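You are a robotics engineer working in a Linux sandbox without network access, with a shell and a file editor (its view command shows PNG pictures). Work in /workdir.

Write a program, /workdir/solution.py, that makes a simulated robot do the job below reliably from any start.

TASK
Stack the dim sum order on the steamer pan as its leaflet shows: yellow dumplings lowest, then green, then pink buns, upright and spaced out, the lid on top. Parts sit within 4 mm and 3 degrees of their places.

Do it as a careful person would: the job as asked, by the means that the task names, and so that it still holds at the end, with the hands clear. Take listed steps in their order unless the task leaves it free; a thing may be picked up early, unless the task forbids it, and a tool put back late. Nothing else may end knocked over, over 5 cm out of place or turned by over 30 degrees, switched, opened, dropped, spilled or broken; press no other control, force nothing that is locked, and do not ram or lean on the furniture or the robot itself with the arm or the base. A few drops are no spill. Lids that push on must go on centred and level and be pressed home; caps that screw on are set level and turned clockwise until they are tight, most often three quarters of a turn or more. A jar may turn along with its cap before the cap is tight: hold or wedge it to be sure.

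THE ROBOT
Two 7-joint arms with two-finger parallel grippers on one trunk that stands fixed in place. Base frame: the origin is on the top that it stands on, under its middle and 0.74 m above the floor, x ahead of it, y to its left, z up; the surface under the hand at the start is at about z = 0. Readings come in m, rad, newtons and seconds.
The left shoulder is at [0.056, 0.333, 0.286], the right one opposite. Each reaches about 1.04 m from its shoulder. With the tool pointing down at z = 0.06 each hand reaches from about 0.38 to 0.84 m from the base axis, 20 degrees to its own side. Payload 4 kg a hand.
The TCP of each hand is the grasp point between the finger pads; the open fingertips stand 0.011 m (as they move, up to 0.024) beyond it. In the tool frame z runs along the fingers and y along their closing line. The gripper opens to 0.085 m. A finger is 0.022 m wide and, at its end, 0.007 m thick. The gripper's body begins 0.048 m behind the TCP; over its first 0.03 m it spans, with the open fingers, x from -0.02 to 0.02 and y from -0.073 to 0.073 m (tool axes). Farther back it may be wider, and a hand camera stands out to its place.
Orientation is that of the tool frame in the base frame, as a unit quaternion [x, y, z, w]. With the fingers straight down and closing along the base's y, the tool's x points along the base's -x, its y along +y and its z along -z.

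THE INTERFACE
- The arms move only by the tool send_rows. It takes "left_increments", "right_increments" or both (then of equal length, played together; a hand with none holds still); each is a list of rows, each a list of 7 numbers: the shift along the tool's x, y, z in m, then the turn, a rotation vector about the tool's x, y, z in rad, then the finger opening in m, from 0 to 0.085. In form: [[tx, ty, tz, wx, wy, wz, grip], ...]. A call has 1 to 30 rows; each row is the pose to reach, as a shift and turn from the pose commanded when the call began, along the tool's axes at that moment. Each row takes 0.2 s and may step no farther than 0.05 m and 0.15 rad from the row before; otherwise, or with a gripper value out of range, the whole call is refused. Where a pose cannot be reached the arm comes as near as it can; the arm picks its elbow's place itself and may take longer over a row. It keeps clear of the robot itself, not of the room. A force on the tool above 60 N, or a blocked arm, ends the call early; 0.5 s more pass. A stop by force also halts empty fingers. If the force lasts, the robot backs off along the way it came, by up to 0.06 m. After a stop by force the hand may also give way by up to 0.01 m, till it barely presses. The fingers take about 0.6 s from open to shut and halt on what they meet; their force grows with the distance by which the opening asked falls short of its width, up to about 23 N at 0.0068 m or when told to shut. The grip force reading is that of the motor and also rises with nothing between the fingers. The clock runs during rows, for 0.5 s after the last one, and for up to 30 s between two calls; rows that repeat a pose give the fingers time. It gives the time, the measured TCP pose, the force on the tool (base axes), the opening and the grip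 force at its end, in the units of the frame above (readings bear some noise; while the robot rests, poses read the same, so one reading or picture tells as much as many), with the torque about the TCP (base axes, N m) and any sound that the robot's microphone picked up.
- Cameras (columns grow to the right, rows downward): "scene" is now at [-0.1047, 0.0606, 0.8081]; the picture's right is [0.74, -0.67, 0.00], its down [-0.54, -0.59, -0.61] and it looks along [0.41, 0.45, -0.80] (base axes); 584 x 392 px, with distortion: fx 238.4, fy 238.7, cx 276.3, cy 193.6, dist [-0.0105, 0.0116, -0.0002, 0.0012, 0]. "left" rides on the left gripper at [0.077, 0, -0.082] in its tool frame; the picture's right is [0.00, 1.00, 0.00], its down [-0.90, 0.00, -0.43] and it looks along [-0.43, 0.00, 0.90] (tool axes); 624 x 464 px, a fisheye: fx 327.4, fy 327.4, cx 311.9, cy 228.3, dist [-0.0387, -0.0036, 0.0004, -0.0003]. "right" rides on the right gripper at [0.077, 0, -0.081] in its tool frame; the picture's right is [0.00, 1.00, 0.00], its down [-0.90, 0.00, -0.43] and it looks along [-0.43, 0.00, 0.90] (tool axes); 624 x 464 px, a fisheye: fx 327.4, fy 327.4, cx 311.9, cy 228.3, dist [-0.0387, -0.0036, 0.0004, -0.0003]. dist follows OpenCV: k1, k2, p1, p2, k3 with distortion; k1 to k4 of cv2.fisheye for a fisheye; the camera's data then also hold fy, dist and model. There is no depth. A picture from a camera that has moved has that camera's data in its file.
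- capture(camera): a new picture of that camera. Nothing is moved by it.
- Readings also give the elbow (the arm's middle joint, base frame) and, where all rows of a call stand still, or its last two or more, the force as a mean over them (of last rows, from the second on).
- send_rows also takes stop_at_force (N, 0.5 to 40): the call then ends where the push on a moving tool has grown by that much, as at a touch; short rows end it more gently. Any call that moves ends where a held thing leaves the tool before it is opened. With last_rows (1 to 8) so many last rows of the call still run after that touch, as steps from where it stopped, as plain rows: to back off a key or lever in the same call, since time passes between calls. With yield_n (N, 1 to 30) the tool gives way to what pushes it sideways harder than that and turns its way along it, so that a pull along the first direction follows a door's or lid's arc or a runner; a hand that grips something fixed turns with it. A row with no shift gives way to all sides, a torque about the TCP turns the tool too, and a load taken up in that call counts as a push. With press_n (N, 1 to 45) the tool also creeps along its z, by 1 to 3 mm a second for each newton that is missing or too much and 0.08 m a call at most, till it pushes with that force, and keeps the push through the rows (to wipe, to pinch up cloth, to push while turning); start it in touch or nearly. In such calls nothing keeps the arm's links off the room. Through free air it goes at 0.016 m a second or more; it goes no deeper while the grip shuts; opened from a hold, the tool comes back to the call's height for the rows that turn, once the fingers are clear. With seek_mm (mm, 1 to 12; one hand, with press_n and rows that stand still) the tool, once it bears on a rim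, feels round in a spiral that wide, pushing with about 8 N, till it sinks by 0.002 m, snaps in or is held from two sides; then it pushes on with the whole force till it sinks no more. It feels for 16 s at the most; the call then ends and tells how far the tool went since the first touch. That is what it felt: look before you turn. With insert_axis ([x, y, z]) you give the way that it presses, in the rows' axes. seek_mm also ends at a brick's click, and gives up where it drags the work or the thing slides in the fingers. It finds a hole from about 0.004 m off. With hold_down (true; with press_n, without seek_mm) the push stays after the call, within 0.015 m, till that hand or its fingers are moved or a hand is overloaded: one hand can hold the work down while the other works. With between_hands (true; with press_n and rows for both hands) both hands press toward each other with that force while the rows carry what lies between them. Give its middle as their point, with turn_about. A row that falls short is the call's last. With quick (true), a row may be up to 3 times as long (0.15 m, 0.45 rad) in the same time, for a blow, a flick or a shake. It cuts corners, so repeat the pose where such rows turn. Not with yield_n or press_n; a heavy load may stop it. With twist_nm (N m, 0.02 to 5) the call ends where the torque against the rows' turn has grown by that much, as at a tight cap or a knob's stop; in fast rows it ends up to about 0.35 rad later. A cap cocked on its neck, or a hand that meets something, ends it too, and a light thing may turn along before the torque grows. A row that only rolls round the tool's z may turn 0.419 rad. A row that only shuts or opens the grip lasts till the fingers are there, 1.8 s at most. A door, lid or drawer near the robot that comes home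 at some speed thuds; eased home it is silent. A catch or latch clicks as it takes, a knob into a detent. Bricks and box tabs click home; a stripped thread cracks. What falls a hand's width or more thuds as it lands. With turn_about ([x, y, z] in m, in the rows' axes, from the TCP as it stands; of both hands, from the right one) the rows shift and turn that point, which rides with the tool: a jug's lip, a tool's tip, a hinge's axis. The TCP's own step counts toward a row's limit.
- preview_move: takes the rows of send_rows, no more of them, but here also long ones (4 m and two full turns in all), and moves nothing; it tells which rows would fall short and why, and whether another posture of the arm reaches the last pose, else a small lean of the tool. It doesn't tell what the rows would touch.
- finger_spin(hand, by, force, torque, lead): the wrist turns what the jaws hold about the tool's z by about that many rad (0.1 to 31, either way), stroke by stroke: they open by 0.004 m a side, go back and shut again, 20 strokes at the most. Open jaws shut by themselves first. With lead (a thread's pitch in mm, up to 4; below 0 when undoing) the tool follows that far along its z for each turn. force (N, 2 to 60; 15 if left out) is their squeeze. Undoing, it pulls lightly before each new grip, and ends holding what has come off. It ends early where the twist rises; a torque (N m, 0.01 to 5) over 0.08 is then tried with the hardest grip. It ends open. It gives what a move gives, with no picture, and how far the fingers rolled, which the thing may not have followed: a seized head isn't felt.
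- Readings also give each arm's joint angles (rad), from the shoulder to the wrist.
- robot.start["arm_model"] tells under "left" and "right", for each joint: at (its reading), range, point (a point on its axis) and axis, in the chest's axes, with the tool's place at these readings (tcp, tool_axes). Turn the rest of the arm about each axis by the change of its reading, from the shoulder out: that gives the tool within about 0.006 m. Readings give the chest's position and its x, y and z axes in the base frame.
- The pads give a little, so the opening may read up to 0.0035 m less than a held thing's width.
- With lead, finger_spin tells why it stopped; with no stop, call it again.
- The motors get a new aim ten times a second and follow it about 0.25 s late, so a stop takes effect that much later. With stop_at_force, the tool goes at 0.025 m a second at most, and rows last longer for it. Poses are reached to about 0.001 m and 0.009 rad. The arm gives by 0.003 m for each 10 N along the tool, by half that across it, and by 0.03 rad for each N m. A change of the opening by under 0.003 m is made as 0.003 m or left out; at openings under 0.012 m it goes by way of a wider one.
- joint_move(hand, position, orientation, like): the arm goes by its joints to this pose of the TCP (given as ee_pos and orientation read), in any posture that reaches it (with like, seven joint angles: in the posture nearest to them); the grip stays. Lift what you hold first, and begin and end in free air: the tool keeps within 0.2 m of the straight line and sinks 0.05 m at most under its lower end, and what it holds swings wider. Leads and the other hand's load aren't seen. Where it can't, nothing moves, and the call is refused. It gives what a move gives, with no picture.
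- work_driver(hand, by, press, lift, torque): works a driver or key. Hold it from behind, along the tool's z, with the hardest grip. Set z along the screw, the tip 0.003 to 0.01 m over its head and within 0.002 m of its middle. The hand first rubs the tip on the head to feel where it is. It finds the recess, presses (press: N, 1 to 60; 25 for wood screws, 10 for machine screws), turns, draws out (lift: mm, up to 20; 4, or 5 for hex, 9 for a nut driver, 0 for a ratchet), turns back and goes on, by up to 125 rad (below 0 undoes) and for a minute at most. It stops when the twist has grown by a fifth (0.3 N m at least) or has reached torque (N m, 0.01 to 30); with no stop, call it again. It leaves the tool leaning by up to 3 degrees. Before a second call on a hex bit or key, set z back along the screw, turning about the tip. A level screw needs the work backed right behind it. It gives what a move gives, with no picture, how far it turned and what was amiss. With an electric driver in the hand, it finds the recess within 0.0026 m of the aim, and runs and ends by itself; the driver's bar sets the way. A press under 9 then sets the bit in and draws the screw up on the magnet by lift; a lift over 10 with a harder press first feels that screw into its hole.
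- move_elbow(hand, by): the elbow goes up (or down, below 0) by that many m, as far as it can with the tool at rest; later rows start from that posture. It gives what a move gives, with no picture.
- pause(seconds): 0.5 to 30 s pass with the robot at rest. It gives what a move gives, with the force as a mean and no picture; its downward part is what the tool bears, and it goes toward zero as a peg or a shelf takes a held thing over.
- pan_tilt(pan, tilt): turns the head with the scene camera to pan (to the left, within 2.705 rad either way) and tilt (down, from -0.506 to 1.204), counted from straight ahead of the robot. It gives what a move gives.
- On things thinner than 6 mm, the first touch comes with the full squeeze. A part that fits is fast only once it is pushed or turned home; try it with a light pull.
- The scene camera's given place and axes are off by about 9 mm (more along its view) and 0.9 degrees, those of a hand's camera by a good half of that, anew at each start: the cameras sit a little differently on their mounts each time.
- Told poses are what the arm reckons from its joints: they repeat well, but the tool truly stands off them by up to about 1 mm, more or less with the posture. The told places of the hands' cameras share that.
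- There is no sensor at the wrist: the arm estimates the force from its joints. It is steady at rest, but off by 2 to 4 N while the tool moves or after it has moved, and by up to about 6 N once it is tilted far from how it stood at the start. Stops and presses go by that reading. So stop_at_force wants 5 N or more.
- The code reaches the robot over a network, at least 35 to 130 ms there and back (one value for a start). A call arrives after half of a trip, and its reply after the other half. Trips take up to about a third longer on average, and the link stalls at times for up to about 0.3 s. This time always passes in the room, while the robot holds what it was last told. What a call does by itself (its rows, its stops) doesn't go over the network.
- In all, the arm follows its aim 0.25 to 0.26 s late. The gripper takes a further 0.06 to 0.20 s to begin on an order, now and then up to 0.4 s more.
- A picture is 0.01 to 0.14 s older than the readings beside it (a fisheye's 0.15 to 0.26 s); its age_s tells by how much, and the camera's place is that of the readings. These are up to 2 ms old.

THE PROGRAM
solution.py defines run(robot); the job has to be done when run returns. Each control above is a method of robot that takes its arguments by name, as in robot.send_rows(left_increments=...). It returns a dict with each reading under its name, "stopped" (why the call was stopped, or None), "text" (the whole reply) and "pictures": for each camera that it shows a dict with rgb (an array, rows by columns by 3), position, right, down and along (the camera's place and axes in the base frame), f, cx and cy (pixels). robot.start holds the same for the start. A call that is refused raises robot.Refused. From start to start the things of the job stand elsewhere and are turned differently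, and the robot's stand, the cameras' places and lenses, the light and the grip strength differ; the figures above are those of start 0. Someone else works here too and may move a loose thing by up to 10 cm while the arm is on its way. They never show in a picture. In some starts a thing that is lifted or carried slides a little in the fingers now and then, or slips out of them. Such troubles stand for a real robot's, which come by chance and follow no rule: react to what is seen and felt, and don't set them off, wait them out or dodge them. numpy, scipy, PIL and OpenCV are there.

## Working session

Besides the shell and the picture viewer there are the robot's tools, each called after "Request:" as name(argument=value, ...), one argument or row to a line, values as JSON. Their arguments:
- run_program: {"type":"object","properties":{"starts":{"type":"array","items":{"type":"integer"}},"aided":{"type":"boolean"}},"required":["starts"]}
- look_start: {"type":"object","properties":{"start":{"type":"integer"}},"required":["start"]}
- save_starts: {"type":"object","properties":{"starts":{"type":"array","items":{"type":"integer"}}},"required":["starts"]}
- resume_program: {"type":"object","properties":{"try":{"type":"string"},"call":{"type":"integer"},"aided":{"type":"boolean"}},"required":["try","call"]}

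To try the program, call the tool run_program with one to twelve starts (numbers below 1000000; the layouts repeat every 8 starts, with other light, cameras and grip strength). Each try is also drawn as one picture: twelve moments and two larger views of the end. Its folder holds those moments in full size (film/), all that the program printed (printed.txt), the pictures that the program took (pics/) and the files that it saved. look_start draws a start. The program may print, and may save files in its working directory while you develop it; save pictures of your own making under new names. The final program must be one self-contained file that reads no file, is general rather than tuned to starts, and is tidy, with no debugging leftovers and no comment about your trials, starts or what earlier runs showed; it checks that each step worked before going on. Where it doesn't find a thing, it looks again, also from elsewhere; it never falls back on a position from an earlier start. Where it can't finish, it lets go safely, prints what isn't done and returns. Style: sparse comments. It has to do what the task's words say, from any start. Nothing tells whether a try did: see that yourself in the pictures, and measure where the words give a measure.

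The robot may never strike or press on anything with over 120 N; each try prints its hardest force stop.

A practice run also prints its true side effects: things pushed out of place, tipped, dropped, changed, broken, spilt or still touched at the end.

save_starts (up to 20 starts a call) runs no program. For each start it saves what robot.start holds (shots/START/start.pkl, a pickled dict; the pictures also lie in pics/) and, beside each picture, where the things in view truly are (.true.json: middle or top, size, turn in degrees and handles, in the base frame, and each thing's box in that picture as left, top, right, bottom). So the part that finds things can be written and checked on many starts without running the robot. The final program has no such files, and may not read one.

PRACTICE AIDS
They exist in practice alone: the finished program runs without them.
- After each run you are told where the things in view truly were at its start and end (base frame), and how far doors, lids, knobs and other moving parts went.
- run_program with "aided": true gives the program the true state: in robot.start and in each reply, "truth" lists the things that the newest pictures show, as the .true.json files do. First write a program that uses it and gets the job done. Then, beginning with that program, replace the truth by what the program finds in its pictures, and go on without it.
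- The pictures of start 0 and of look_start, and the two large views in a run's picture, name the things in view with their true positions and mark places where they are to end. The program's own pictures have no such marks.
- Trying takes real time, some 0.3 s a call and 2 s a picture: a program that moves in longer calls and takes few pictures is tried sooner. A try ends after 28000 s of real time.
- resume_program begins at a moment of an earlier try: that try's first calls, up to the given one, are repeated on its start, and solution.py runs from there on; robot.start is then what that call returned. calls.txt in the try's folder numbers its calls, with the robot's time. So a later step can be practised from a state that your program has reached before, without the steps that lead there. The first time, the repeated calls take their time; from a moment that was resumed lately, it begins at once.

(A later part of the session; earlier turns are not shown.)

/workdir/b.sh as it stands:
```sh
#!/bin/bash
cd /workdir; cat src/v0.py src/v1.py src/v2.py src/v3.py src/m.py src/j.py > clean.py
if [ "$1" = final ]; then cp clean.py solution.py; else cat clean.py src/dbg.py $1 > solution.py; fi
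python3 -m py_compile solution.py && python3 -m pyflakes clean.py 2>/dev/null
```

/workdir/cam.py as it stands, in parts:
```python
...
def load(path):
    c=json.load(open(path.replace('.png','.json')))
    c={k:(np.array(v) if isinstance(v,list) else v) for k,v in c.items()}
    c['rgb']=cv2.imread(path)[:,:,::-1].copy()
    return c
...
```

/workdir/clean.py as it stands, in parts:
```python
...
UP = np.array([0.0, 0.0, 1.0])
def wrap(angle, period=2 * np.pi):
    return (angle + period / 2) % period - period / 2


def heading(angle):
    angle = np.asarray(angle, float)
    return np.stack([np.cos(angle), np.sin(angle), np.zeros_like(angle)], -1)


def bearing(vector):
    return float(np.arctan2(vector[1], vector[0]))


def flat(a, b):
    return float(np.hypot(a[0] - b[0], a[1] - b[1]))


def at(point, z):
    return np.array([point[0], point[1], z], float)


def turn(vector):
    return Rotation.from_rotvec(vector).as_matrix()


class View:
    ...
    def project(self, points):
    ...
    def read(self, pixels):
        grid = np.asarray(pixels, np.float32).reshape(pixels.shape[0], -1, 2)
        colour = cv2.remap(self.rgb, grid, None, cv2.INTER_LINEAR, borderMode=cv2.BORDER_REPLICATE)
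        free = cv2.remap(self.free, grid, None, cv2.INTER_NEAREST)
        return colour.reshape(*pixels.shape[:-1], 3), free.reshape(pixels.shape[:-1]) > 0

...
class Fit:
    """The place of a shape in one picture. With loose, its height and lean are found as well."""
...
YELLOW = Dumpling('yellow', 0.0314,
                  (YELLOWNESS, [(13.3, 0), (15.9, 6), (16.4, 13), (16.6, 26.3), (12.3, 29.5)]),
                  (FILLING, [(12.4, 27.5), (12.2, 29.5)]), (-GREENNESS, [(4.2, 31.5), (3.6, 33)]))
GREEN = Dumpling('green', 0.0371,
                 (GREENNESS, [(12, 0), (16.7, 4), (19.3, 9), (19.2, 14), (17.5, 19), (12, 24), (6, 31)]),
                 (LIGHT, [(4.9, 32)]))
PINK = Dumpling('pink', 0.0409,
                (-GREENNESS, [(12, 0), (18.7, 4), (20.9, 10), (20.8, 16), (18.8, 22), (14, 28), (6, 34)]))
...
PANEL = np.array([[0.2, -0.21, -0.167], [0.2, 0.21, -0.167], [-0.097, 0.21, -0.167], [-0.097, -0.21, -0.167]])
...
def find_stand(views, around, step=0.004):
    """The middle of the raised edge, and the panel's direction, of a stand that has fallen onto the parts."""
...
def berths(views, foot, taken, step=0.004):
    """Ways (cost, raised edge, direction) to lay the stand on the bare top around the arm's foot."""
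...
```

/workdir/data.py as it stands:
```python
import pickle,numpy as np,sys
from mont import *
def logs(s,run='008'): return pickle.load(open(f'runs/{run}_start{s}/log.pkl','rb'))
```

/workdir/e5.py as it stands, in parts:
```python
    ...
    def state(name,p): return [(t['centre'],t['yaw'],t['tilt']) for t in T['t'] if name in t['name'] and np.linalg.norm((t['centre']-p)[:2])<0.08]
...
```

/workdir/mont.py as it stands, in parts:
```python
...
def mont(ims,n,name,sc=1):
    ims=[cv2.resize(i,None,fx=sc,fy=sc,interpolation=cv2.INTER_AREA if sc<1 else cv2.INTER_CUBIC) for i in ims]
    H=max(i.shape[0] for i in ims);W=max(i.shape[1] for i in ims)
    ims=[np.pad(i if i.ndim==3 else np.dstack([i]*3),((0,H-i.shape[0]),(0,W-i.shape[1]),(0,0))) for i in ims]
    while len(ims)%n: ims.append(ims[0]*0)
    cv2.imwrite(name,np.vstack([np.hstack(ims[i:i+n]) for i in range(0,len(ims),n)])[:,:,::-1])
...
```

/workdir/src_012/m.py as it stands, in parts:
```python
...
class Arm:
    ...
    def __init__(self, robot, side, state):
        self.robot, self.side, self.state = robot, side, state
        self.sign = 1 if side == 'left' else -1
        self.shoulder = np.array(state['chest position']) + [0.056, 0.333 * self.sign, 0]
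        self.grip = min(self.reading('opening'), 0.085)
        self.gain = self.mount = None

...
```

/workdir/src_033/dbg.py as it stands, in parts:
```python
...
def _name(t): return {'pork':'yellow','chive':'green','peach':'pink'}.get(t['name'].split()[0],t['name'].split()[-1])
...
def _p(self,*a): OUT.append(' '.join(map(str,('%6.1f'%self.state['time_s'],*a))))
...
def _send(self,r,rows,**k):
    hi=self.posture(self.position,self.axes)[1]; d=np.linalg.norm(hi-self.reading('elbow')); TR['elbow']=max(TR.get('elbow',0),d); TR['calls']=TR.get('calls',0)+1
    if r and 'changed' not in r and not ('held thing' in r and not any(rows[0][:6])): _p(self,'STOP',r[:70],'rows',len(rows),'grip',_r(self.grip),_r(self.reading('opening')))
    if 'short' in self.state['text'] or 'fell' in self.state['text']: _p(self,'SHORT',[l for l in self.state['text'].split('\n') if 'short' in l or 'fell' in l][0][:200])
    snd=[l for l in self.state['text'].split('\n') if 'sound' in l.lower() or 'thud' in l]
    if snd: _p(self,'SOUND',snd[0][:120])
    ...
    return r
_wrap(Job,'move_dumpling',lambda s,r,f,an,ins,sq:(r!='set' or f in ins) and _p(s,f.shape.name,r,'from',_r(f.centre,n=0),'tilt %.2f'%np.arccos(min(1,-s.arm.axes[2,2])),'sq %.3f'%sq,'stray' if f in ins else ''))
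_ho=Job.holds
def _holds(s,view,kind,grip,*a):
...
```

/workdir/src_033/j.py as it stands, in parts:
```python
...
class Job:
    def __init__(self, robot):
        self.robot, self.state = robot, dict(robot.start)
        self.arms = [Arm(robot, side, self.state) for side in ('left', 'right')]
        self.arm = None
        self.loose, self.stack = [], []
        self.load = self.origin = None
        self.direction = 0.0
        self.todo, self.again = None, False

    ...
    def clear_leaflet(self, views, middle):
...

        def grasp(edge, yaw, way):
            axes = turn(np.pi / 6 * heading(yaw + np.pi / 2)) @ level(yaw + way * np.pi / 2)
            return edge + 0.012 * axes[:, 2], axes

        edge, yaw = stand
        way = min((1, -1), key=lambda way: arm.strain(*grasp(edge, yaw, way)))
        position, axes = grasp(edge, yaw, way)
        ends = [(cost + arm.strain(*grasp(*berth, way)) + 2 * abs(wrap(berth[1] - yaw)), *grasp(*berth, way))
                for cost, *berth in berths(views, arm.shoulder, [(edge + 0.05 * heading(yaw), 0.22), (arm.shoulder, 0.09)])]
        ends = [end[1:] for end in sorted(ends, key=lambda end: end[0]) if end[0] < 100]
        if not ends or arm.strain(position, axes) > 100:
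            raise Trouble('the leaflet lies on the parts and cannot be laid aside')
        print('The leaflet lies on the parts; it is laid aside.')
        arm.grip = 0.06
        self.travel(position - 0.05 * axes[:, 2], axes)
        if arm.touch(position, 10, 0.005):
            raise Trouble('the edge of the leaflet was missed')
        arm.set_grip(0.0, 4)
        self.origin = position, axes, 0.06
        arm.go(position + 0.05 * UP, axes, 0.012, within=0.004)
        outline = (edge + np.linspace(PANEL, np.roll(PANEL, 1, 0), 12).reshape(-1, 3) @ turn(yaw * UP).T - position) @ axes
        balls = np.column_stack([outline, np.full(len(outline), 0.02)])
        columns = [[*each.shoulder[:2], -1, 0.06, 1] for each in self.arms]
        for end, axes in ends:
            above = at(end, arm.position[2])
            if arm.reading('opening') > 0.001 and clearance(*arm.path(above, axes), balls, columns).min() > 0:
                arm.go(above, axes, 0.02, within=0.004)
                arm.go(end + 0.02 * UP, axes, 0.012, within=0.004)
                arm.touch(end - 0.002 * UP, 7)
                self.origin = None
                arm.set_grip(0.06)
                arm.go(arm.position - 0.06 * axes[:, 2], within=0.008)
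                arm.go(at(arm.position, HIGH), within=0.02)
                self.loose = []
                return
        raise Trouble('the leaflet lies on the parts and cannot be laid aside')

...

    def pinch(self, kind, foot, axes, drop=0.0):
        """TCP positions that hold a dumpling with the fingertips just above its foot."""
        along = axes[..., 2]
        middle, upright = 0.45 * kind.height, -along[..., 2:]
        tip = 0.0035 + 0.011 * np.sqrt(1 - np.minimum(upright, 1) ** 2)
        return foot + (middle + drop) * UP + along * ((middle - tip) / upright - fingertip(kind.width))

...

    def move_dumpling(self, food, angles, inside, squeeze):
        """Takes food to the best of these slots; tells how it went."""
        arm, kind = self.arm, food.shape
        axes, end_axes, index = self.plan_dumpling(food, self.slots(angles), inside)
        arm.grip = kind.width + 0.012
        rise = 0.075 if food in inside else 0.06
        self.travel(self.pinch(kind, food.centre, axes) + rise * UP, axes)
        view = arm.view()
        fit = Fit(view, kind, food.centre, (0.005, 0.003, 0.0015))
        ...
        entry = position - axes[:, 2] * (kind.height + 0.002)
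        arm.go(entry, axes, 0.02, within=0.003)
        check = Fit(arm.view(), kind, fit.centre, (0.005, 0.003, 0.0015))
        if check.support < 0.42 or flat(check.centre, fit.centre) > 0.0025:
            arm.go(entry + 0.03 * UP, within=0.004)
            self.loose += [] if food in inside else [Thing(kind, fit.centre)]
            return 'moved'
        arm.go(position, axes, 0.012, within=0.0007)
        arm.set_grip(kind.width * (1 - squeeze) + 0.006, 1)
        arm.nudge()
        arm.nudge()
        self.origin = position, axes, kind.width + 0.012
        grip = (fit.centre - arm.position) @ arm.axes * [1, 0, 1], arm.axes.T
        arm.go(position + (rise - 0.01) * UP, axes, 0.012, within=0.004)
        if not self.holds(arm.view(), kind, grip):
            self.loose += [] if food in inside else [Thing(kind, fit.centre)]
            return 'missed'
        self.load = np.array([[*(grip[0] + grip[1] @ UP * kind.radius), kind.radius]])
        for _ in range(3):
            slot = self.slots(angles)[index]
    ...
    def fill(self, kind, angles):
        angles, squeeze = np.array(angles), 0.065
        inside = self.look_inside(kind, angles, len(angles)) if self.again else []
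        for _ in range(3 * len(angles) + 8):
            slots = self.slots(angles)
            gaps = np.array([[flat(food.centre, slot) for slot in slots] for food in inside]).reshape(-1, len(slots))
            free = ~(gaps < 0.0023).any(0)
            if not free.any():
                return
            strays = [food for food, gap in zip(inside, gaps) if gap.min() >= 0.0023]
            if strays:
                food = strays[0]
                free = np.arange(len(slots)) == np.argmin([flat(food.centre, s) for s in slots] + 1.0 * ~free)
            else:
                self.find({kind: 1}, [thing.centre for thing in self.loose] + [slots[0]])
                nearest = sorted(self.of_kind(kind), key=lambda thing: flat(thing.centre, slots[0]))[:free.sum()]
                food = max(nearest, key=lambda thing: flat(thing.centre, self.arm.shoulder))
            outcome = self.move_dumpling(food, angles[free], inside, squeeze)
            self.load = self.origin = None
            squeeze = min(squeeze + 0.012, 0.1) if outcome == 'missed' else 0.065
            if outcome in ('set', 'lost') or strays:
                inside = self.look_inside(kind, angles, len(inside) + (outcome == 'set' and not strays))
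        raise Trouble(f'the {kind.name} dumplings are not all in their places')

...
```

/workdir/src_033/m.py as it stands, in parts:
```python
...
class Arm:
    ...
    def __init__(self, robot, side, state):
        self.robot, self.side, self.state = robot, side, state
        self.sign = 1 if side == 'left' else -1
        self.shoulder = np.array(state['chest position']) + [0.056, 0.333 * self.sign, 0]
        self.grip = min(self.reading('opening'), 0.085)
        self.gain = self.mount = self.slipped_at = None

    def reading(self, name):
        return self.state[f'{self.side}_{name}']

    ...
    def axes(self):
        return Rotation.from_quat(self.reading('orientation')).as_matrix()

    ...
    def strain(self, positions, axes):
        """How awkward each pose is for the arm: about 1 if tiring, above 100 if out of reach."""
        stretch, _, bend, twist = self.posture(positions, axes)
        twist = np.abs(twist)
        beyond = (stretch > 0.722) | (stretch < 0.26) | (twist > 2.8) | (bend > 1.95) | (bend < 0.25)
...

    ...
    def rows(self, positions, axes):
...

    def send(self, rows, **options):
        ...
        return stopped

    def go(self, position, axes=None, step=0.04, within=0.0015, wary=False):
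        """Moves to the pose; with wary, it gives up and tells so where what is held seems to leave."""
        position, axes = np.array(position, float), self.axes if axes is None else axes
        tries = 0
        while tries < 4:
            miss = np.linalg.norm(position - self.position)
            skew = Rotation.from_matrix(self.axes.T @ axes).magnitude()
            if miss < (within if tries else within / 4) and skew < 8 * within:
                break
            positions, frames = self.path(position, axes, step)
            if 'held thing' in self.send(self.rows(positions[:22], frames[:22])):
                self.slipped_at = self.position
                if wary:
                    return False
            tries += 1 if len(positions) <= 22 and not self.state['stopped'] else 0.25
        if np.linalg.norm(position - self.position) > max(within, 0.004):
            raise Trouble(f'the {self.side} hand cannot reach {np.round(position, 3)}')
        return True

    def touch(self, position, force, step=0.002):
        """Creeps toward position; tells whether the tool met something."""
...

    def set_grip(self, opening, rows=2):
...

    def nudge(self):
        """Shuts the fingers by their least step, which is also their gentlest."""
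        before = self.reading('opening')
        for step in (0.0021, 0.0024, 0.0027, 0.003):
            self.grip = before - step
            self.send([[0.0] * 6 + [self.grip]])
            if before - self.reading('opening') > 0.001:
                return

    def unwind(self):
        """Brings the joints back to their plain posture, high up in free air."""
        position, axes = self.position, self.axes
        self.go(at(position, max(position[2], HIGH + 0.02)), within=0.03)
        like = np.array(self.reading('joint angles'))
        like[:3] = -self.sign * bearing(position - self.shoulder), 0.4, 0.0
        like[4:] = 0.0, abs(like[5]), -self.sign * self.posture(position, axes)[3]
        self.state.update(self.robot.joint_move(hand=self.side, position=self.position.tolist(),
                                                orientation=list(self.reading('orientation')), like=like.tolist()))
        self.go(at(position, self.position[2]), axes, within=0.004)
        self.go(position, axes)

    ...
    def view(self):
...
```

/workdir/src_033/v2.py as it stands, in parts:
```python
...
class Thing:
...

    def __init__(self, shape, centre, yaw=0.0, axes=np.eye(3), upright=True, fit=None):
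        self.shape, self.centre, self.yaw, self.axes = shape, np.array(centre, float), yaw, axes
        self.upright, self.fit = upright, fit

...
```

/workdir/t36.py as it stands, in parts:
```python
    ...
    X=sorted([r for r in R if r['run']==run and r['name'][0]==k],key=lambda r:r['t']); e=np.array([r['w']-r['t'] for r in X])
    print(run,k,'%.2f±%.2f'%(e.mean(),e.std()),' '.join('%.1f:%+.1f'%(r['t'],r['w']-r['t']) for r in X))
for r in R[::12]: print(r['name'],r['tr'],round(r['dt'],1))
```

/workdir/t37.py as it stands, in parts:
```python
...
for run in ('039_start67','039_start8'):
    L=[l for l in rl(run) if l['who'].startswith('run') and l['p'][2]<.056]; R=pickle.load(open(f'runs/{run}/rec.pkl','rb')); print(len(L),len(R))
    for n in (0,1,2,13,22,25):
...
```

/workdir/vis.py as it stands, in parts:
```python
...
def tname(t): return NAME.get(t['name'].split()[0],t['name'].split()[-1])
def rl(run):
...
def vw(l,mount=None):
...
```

View /workdir/v/a.png

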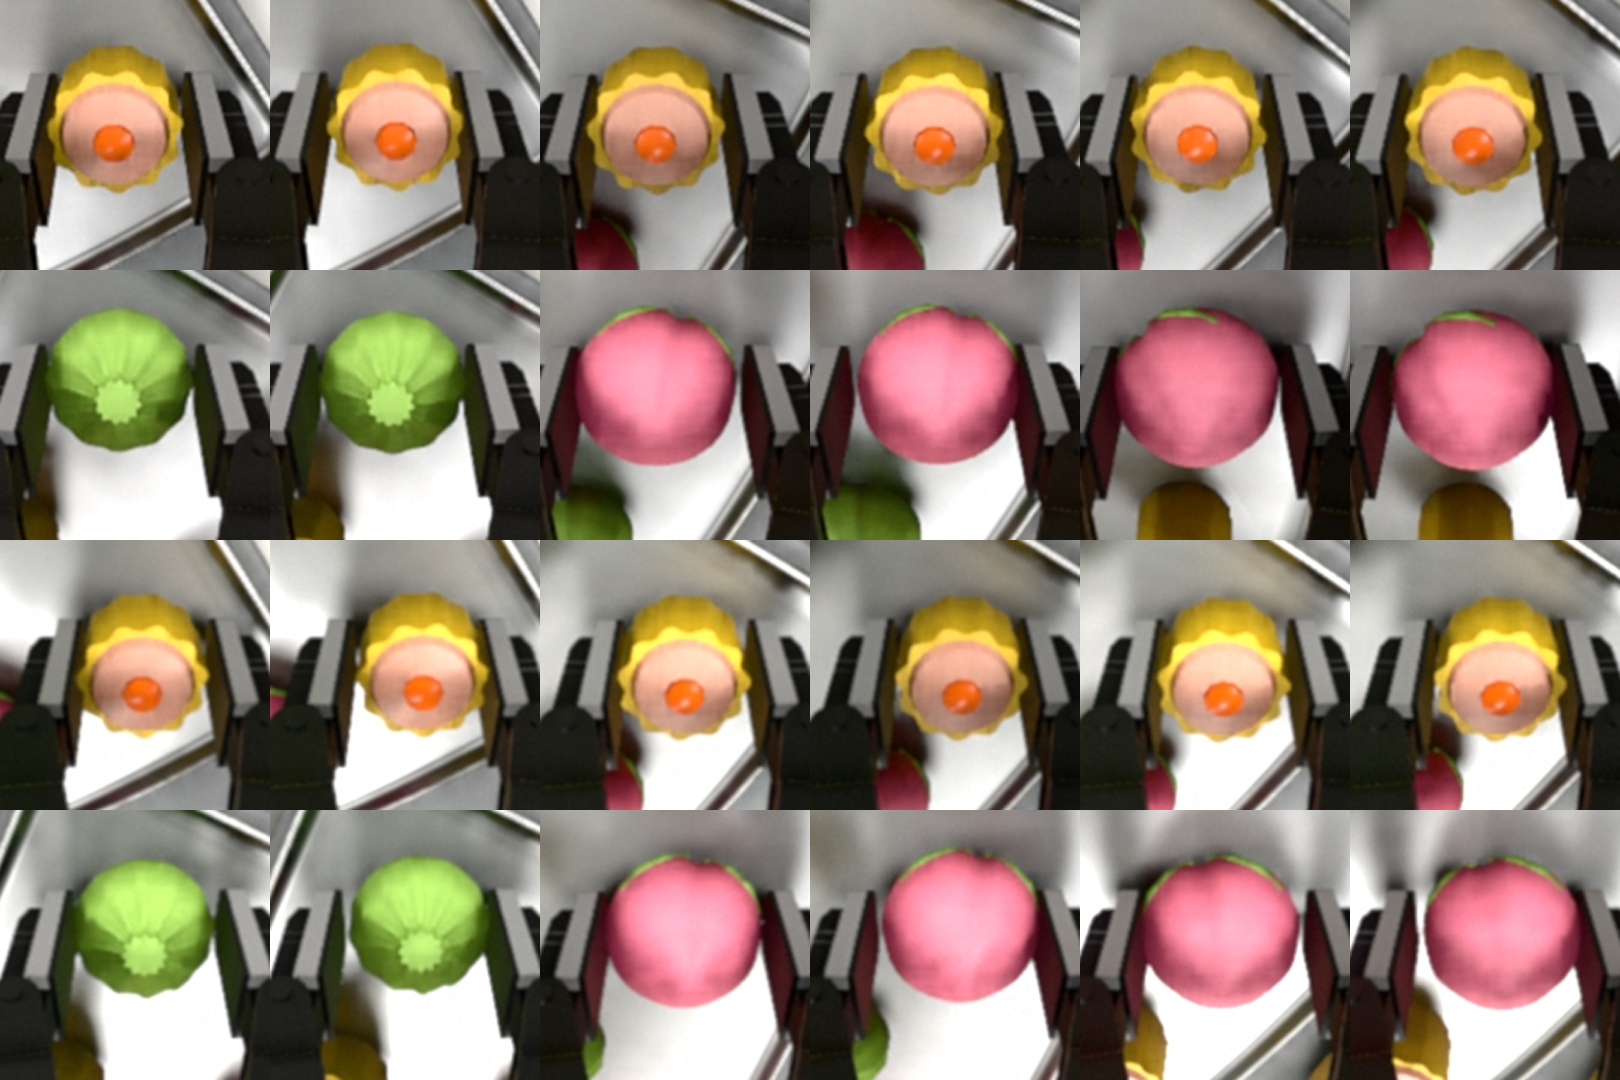

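```bash
cd /workdir; cat > t38.py <<'E'
exec(open('vis.py').read())
import sys,glob,re
K={'y':YELLOW,'g':GREEN,'p':PINK}
for s in (67,8,33):
    run=f'039_start{s}'
    m=[l for f in sorted(glob.glob(f'runs/*_start{s}/notes.txt')) for l in open(f) if 'mount' in l][-1]; mount=np.array(eval(m[m.index('['):m.index(']')+1]))/1e3
    L=[l for l in rl(run) if l['who'].startswith('run') and l['p'][2]<.056]; R=pickle.load(open(f'runs/{run}/rec.pkl','rb'))
    for n,r in enumerate(R):
        k=K[r['name'][0]]; ys=[]; r['s']=[]
        for l in L[2*n:2*n+2]:
            v=vw(l,mount); t=min(l['truth'],key=lambda t:flat(t['centre'],l['p'])+(tname(t)!=k.name)); c=at(t['centre'],.016); y=l['R'][:,1]; c=c-y*((c-l['p'])@y)
            f=Fit(v,k,c,(.004,.002,.0015)); ys.append((f.centre+k.middle*UP-l['p'])@y); r['s'].append(f.support)
        r['w']=(r['o']-(ys[1]-ys[0]))*1e3; r['t']=r['W']*np.cos(r['rel'])*1e3; r['m']=np.mean(ys)*1e3
    for k in 'ygp':
        X=sorted([r for r in R if r['name'][0]==k],key=lambda r:r['t']); e=np.array([r['w']-r['t'] for r in X])
        print(s,k,'%.2f±%.2f'%(e.mean(),e.std()),'mid %.2f±%.2f'%(np.mean([r['m'] for r in X]),np.std([r['m'] for r in X])),'s %.2f'%min(min(r['s']) for r in X),' '.join('%.1f:%+.1f'%(r['t'],r['w']-r['t']) for r in X))
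E
python3 t38.py
```

```text
67 y 0.23±0.29 mid -0.00±0.15 s 0.78 31.4:+0.3 31.4:-0.3 31.5:+0.9 31.5:+0.4 31.9:+0.2 31.9:+0.2 31.9:+0.2 32.5:+0.4 32.6:+0.0 32.9:+0.4 33.0:+0.1 33.0:-0.1
67 g 0.07±0.30 mid 0.08±0.15 s 0.75 37.2:+0.3 37.2:-0.2 37.9:+0.1 38.4:-0.1 38.7:-0.3 38.7:+0.1 38.9:+0.7 39.0:-0.0 39.0:-0.1
67 p 0.02±0.31 mid 0.06±0.15 s 0.77 40.9:+0.1 41.0:+0.2 41.0:-0.3 42.1:-0.3 42.3:+0.3 42.5:-0.4 42.5:-0.2 42.9:+0.3 42.9:+0.6
8 y 0.28±0.31 mid -1.30±0.06 s 0.70 31.4:+0.2 31.4:-0.0 31.4:+1.0 31.5:+0.3 32.0:-0.2 32.3:+0.2 32.5:+0.5 32.6:-0.1 32.7:+0.2 32.8:+0.3 32.9:+0.3 32.9:+0.5
8 g -0.03±0.25 mid -1.32±0.12 s 0.64 37.2:-0.2 38.1:+0.3 38.2:+0.4 38.5:+0.1 38.6:-0.3 38.6:-0.0 39.0:-0.2 39.0:-0.2 39.0:-0.1
8 p 0.13±0.29 mid -1.04±0.19 s 0.79 40.9:-0.1 41.2:+0.2 41.7:+0.3 41.8:+0.7 41.9:+0.0 42.3:+0.5 42.6:-0.2 42.8:-0.1 42.9:-0.1
33 y 0.05±0.31 mid -0.36±0.14 s 0.78 31.4:+0.3 31.7:-0.3 31.9:+0.4 32.0:+0.1 32.2:-0.5 32.2:+0.2 32.2:+0.3 32.3:+0.4 32.3:-0.1 32.8:-0.1 32.9:-0.3 33.0:+0.3
33 g 0.07±0.31 mid -0.26±0.14 s 0.69 37.1:-0.3 37.7:+0.2 38.1:+0.4 38.2:+0.2 38.2:+0.2 38.5:-0.2 38.9:-0.4 38.9:+0.2 39.0:+0.5
33 p -0.01±0.47 mid -0.10±0.27 s 0.79 41.0:+0.2 41.2:+1.0 41.2:-0.4 41.8:-0.1 42.1:-0.5 42.7:-0.2 42.8:+0.3 42.9:-0.6 43.0:+0.4
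```

```bash
cd /workdir; cat runs/034_start69/notes.txt | cut -c1-160; cat runs/034_start69/printed.txt | cut -c1-200; python3 - <<'E'
exec(open('vis.py').read())
L=rl('034_start69'); print(len(L))
for i,l in enumerate(L):
    t=[t for t in l['truth'] if 'leaflet' in t['name']]
    if t and (i<1 or 100<l['t']<130): print(i,l['t'],t)
E
awk '$2>80 && $2<112' runs/034_start69/calls.txt | tr '\n' ';'; ls runs/034_start69/film; grep -l "laid aside" runs/*/printed.txt
```

```text
 101.1 STOP stopped in row 16 (left hand): the held thing left the tool; the comma rows 22 grip 0.0 0.0
 190.1 UNWIND left [-0.0, 0.63, 0.05, 0.95, -0.2, 1.09, 0.35]
 274.4 UNWIND left [0.16, 0.61, 0.11, 0.99, -0.03, 1.05, -0.07]
The leaflet lies on the parts; it is laid aside.
Trying again: not found: basket, yellow, green, pink
Trying again: the leaflet lies on the parts and cannot be laid aside
Not done: the whole order (the leaflet lies on the parts and cannot be laid aside).
end t 352.5 calls 101 pics 68 elbow 0.105
68
0 13.2 [{'name': 'dim sum leaflet', 'centre': [0.564, 0.353, 0.089], 'size': [0.42, 0.193, 0.265], 'yaw': 130.0, 'tilt': 120, 'foot_top_z': [-0.062, 0.239]}]
17 119.6 [{'name': 'dim sum leaflet', 'centre': [0.497, 0.574, 0.082], 'size': [0.42, 0.193, 0.265], 'yaw': 114.0, 'tilt': 111, 'foot_top_z': [-0.092, 0.256]}]
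43 88.8 s send_rows;44 90.5 s move_elbow;45 93.0 s send_rows;46 95.4 s send_rows;47 97.4 s send_rows;48 101.1 s send_rows;49 105.3 s send_rows;50 108.1 s send_rows;51 110.9 s send_rows;00_0s.png
01_18s.png
02_39s.png
03_67s.png
04_95s.png
05_114s.png
06_140s.png
07_170s.png
08_203s.png
09_256s.png
10_305s.png
11_353s.png
runs/033_start5/printed.txt
runs/034_start69/printed.txt
runs/034_start77/printed.txt
```

View /workdir/runs/034_start69/film.png

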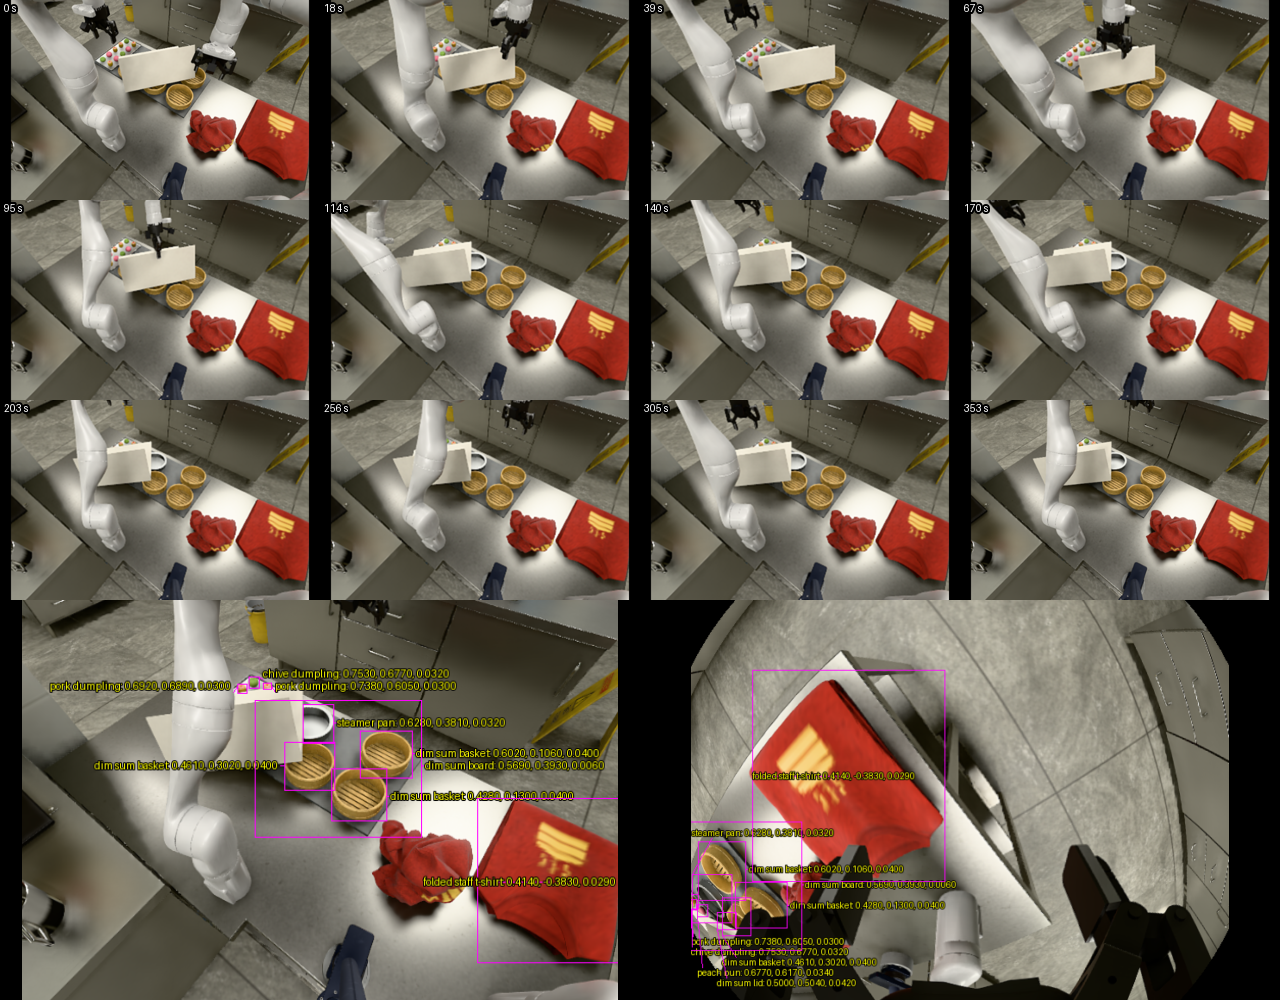

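```bash
cd /workdir; cat > t39.py <<'E'
exec(open('vis.py').read())
L=rl('034_start69'); print([(i,round(l['t'])) for i,l in enumerate(L)][14:56:3])
V=[vw(l) for l in L[34:51]]
t0=time.time(); st=find_stand(V,np.array([.55,.25,0])); print(st and (st[0],np.degrees(st[1])),time.time()-t0)
edge,yaw=st; sh=np.array([.056,.333,.286])
print([(round(c,1),e.round(3),round(np.degrees(y))) for c,e,y in berths(V,sh,[(edge+.05*heading(yaw),.22),(sh,.09)])][:5])
V0=[vw(l) for l in L[:17]]; e0,y0=find_stand(V0,np.array([.55,.25,0]))
print(sorted([(round(c,1),e.round(3).tolist(),round(np.degrees(y))) for c,e,y in berths(V0,sh,[(e0+.05*heading(y0),.22),(sh,.09)])])[:12])
ims=[]
for v in sorted(V,key=lambda v:flat(v.position,[.45,.55]))[:6]:
    im=np.array(v.picture['rgb']).copy(); P=edge+np.linspace(PANEL,np.roll(PANEL,1,0),12).reshape(-1,3)@turn(yaw*UP).T
    P=np.concatenate([P,edge+np.linspace(-.21,.21,12)[:,None]*heading(yaw+np.pi/2)])
    for u in v.project(P).astype(int): cv2.circle(im,tuple(map(int,u)),2,(255,0,0),-1)
    ims.append(im)
mont(ims,3,'v/a.png',.8)
E
python3 t39.py
```

```text
[(14, 67), (17, 120), (20, 136), (23, 149), (26, 159), (29, 170), (32, 181), (35, 197), (38, 211), (41, 223), (44, 237), (47, 248), (50, 260), (53, 289)]
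(array([0.43 , 0.546, 0.239]), np.float64(22.0)) 6.495929002761841
[]
[(0.7, [0.204, 0.761, 0.171], 350), (0.7, [0.208, 0.769, 0.171], 345), (0.7, [0.304, 0.745, 0.171], 170), (0.7, [0.308, 0.741, 0.171], 165), (0.9, [0.192, 0.713, 0.171], 350), (0.9, [0.196, 0.721, 0.171], 345), (0.9, [0.216, 0.777, 0.171], 340), (0.9, [0.292, 0.697, 0.171], 170), (0.9, [0.296, 0.693, 0.171], 165), (0.9, [0.312, 0.745, 0.171], 160), (1.0, [0.204, 0.753, 0.171], 355), (1.0, [0.304, 0.741, 0.171], 175)]
```

View /workdir/v/a.png

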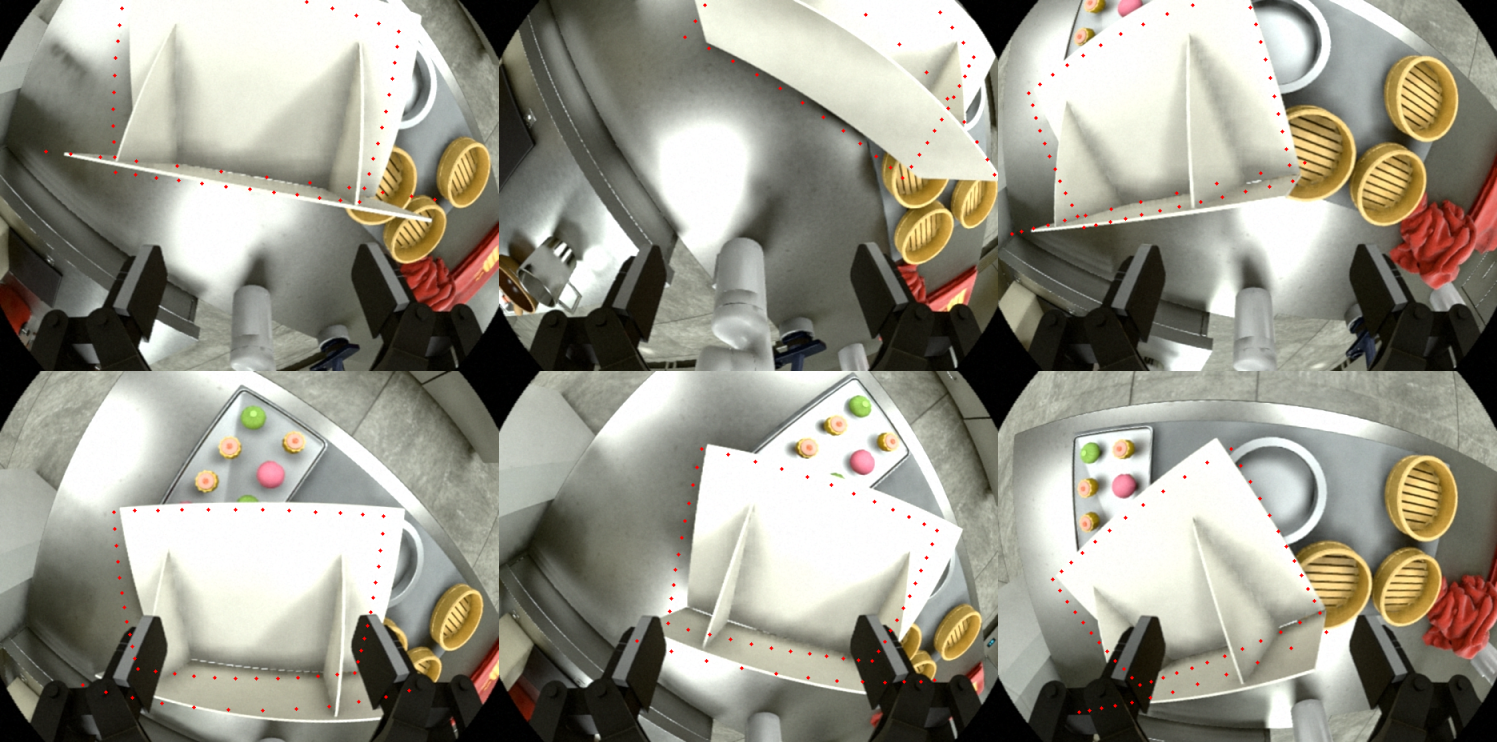

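```bash
cd /workdir; python3 - <<'E'
import re
def sub(f,a,b,n=1):
    s=open(f).read(); assert s.count(a)>=1,(f,a); open(f,'w').write(s.replace(a,b) if n==0 else s.replace(a,b,n))
J='src/j.py'
sub(J,"""        arm.set_grip(kind.width * (1 - squeeze) + 0.006, 1)
        arm.nudge()
        arm.nudge()
""","""        arm.take_softly(self.feel_width(kind, fit.centre, position, axes))
""")
sub(J,"""    def move_dumpling(self, food, angles, inside, squeeze):""",'''    def feel_width(self, kind, foot, position, axes):
        """The dumpling's width, from the play that it has when each finger in turn pushes it a little."""
        arm, play, widest = self.arm, 0.0, 1.05 * kind.width
        arm.set_grip(widest + 0.0013, 1)
        for side in (1, -1):
            shift = side * 0.0026 * axes[:, 1]
            arm.send(arm.rows(np.linspace(arm.position, position + shift, 4)[[1, 2, 3, 3]], np.stack([axes] * 4)))
            fit = Fit(arm.view(), kind, foot + shift, (0.004, 0.002, 0.0015))
            play -= side * (fit.centre + kind.middle * UP - arm.position) @ arm.axes[:, 1]
        return np.clip(arm.reading('opening') - play, kind.width, widest)

    def move_dumpling(self, food, angles, inside):''')
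sub(J,"angles, squeeze = np.array(angles), 0.065","angles = np.array(angles)")
sub(J,"angles[free], inside, squeeze)","angles[free], inside)")
sub(J,"            squeeze = min(squeeze + 0.012, 0.1) if outcome == 'missed' else 0.065\n","")
sub(J,"def pinch(self, kind, foot, axes, drop=0.0):","def pinch(self, kind, foot, axes):")
sub(J,"""        middle, upright = 0.45 * kind.height, -along[..., 2:]
""","""        upright = -along[..., 2:]
""")
sub(J,"foot + (middle + drop) * UP + along * ((middle - tip) / upright","foot + kind.middle * UP + along * ((kind.middle - tip) / upright")
M='src/m.py'
s=open(M).read(); a=s.index("    def nudge(self):"); b=s.index("    def unwind(self):")
s=s[:a]+'''    def take_softly(self, width):
        """Grips with the fingers' least step, begun just clear of the thing: any other order may crush it."""
        aim = width + 0.0011
        for _ in range(4):
            if abs(self.reading('opening') - width - 0.0011) < 0.0005:
                break
            self.set_grip(self.reading('opening') + 0.0045, 1)
            self.set_grip(aim, 1)
            aim -= (self.reading('opening') - width - 0.0011) / 2
        before = self.reading('opening')
        for step in (0.0021, 0.0024, 0.0027, 0.003):
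            self.grip = before - step
            if self.send([[0.0] * 6 + [self.grip]]) or before - self.reading('opening') > 0.001:
                return

'''+s[b:]
s=s.replace("self.gain = self.mount = self.slipped_at = None","self.gain = self.mount = None")
s=s.replace("""            if 'held thing' in self.send(self.rows(positions[:22], frames[:22])):
                self.slipped_at = self.position
                if wary:
                    return False
""","""            if 'held thing' in self.send(self.rows(positions[:22], frames[:22])) and wary:
                return False
""")
open(M,'w').write(s)
sub('src/v2.py',"axes=np.eye(3), upright=True, fit=None):","axes=np.eye(3), fit=None):")
sub('src/v2.py',"self.upright, self.fit = upright, fit","self.fit = fit")
# stand
sub(J,"self.loose, self.stack = [], []","self.loose, self.stack, self.berths = [], [], []")
sub(J,"""        ends = [(cost + arm.strain(*grasp(*berth, way)) + 2 * abs(wrap(berth[1] - yaw)), *grasp(*berth, way))
                for cost, *berth in berths(views, arm.shoulder, [(edge + 0.05 * heading(yaw), 0.22), (arm.shoulder, 0.09)])]
""","""        self.berths += berths(views, arm.shoulder, [(edge + 0.05 * heading(yaw), 0.22), (arm.shoulder, 0.09)])
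        ends = [(cost + arm.strain(*grasp(*berth, way)) + 2 * abs(wrap(berth[1] - yaw)), *grasp(*berth, way))
                for cost, *berth in self.berths]
""")
sub(J,"return edge + 0.012 * axes[:, 2], axes","return edge + 0.018 * axes[:, 2], axes")
sub(J,"arm.go(position + 0.05 * UP, axes, 0.012, within=0.004)\n        outline","arm.go(position + 0.04 * UP, axes, 0.012, within=0.004)\n        outline")
sub(J,"""                arm.go(above, axes, 0.02, within=0.004)
                arm.go(end + 0.02 * UP, axes, 0.012, within=0.004)
                arm.touch(end - 0.002 * UP, 7)
                self.origin = None
                arm.set_grip(0.06)
                arm.go(arm.position - 0.06 * axes[:, 2], within=0.008)
""","""                if arm.go(above, axes, 0.02, 0.004, wary=True) and arm.go(end + 0.02 * UP, axes, 0.012, 0.004, wary=True):
                    arm.touch(end - 0.002 * UP, 7)
                self.origin = None
                arm.set_grip(0.06)
                arm.go(arm.position - 0.06 * arm.axes[:, 2], within=0.008)
""")
D='src/dbg.py'
sub(D,"lambda s,r,f,an,ins,sq:","lambda s,r,f,an,ins:"); sub(D,"'sq %.3f'%sq,","")
sub(D,"_ho=Job.holds","""_ts=Arm.take_softly
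def _take(s,w):
    TR['seq']=[]; _ts(s,w); seq=TR.pop('seq'); ts=[t for t in s.state.get('truth') or [] if _name(t) in ('yellow','green','pink')]; tw=None
    if ts: t=min(ts,key=lambda t:np.linalg.norm(t['centre']-s.position)); tw={'y':33,'g':39,'p':43}[_name(t)[0]]*np.cos(wrap(np.radians(t['yaw'])-bearing(s.axes[:,1]),np.pi/5))
    _p(s,'  GRIP felt %.1f'%(w*1e3),'true',tw and '%.1f'%tw,' '.join(seq))
Arm.take_softly=_take
_ho=Job.holds""")
sub(D,"    if r and 'changed' not in r","    if 'seq' in TR: TR['seq'].append('%.1f%s'%(self.reading('opening')*1e3,'!' if r or self.reading('grip_force')>4 else ''))\n    if r and 'changed' not in r")
E
./b.sh; grep -n "skin" src/*.py | head
```

```text
src/v1.py:35:        self.skin = self.bodies[0][1]
src/v1.py:36:        self.radius, _, self.height = self.skin.max(0)
src/v1.py:40:        for channel, skin in self.bodies:
src/v1.py:41:            count = 48 if skin.max(0)[0] > 0.01 else 20
src/v1.py:43:            yield skin[np.argmax(normal @ view.project(centre + skin @ axes.T).T, axis=1)], normal, channel
```

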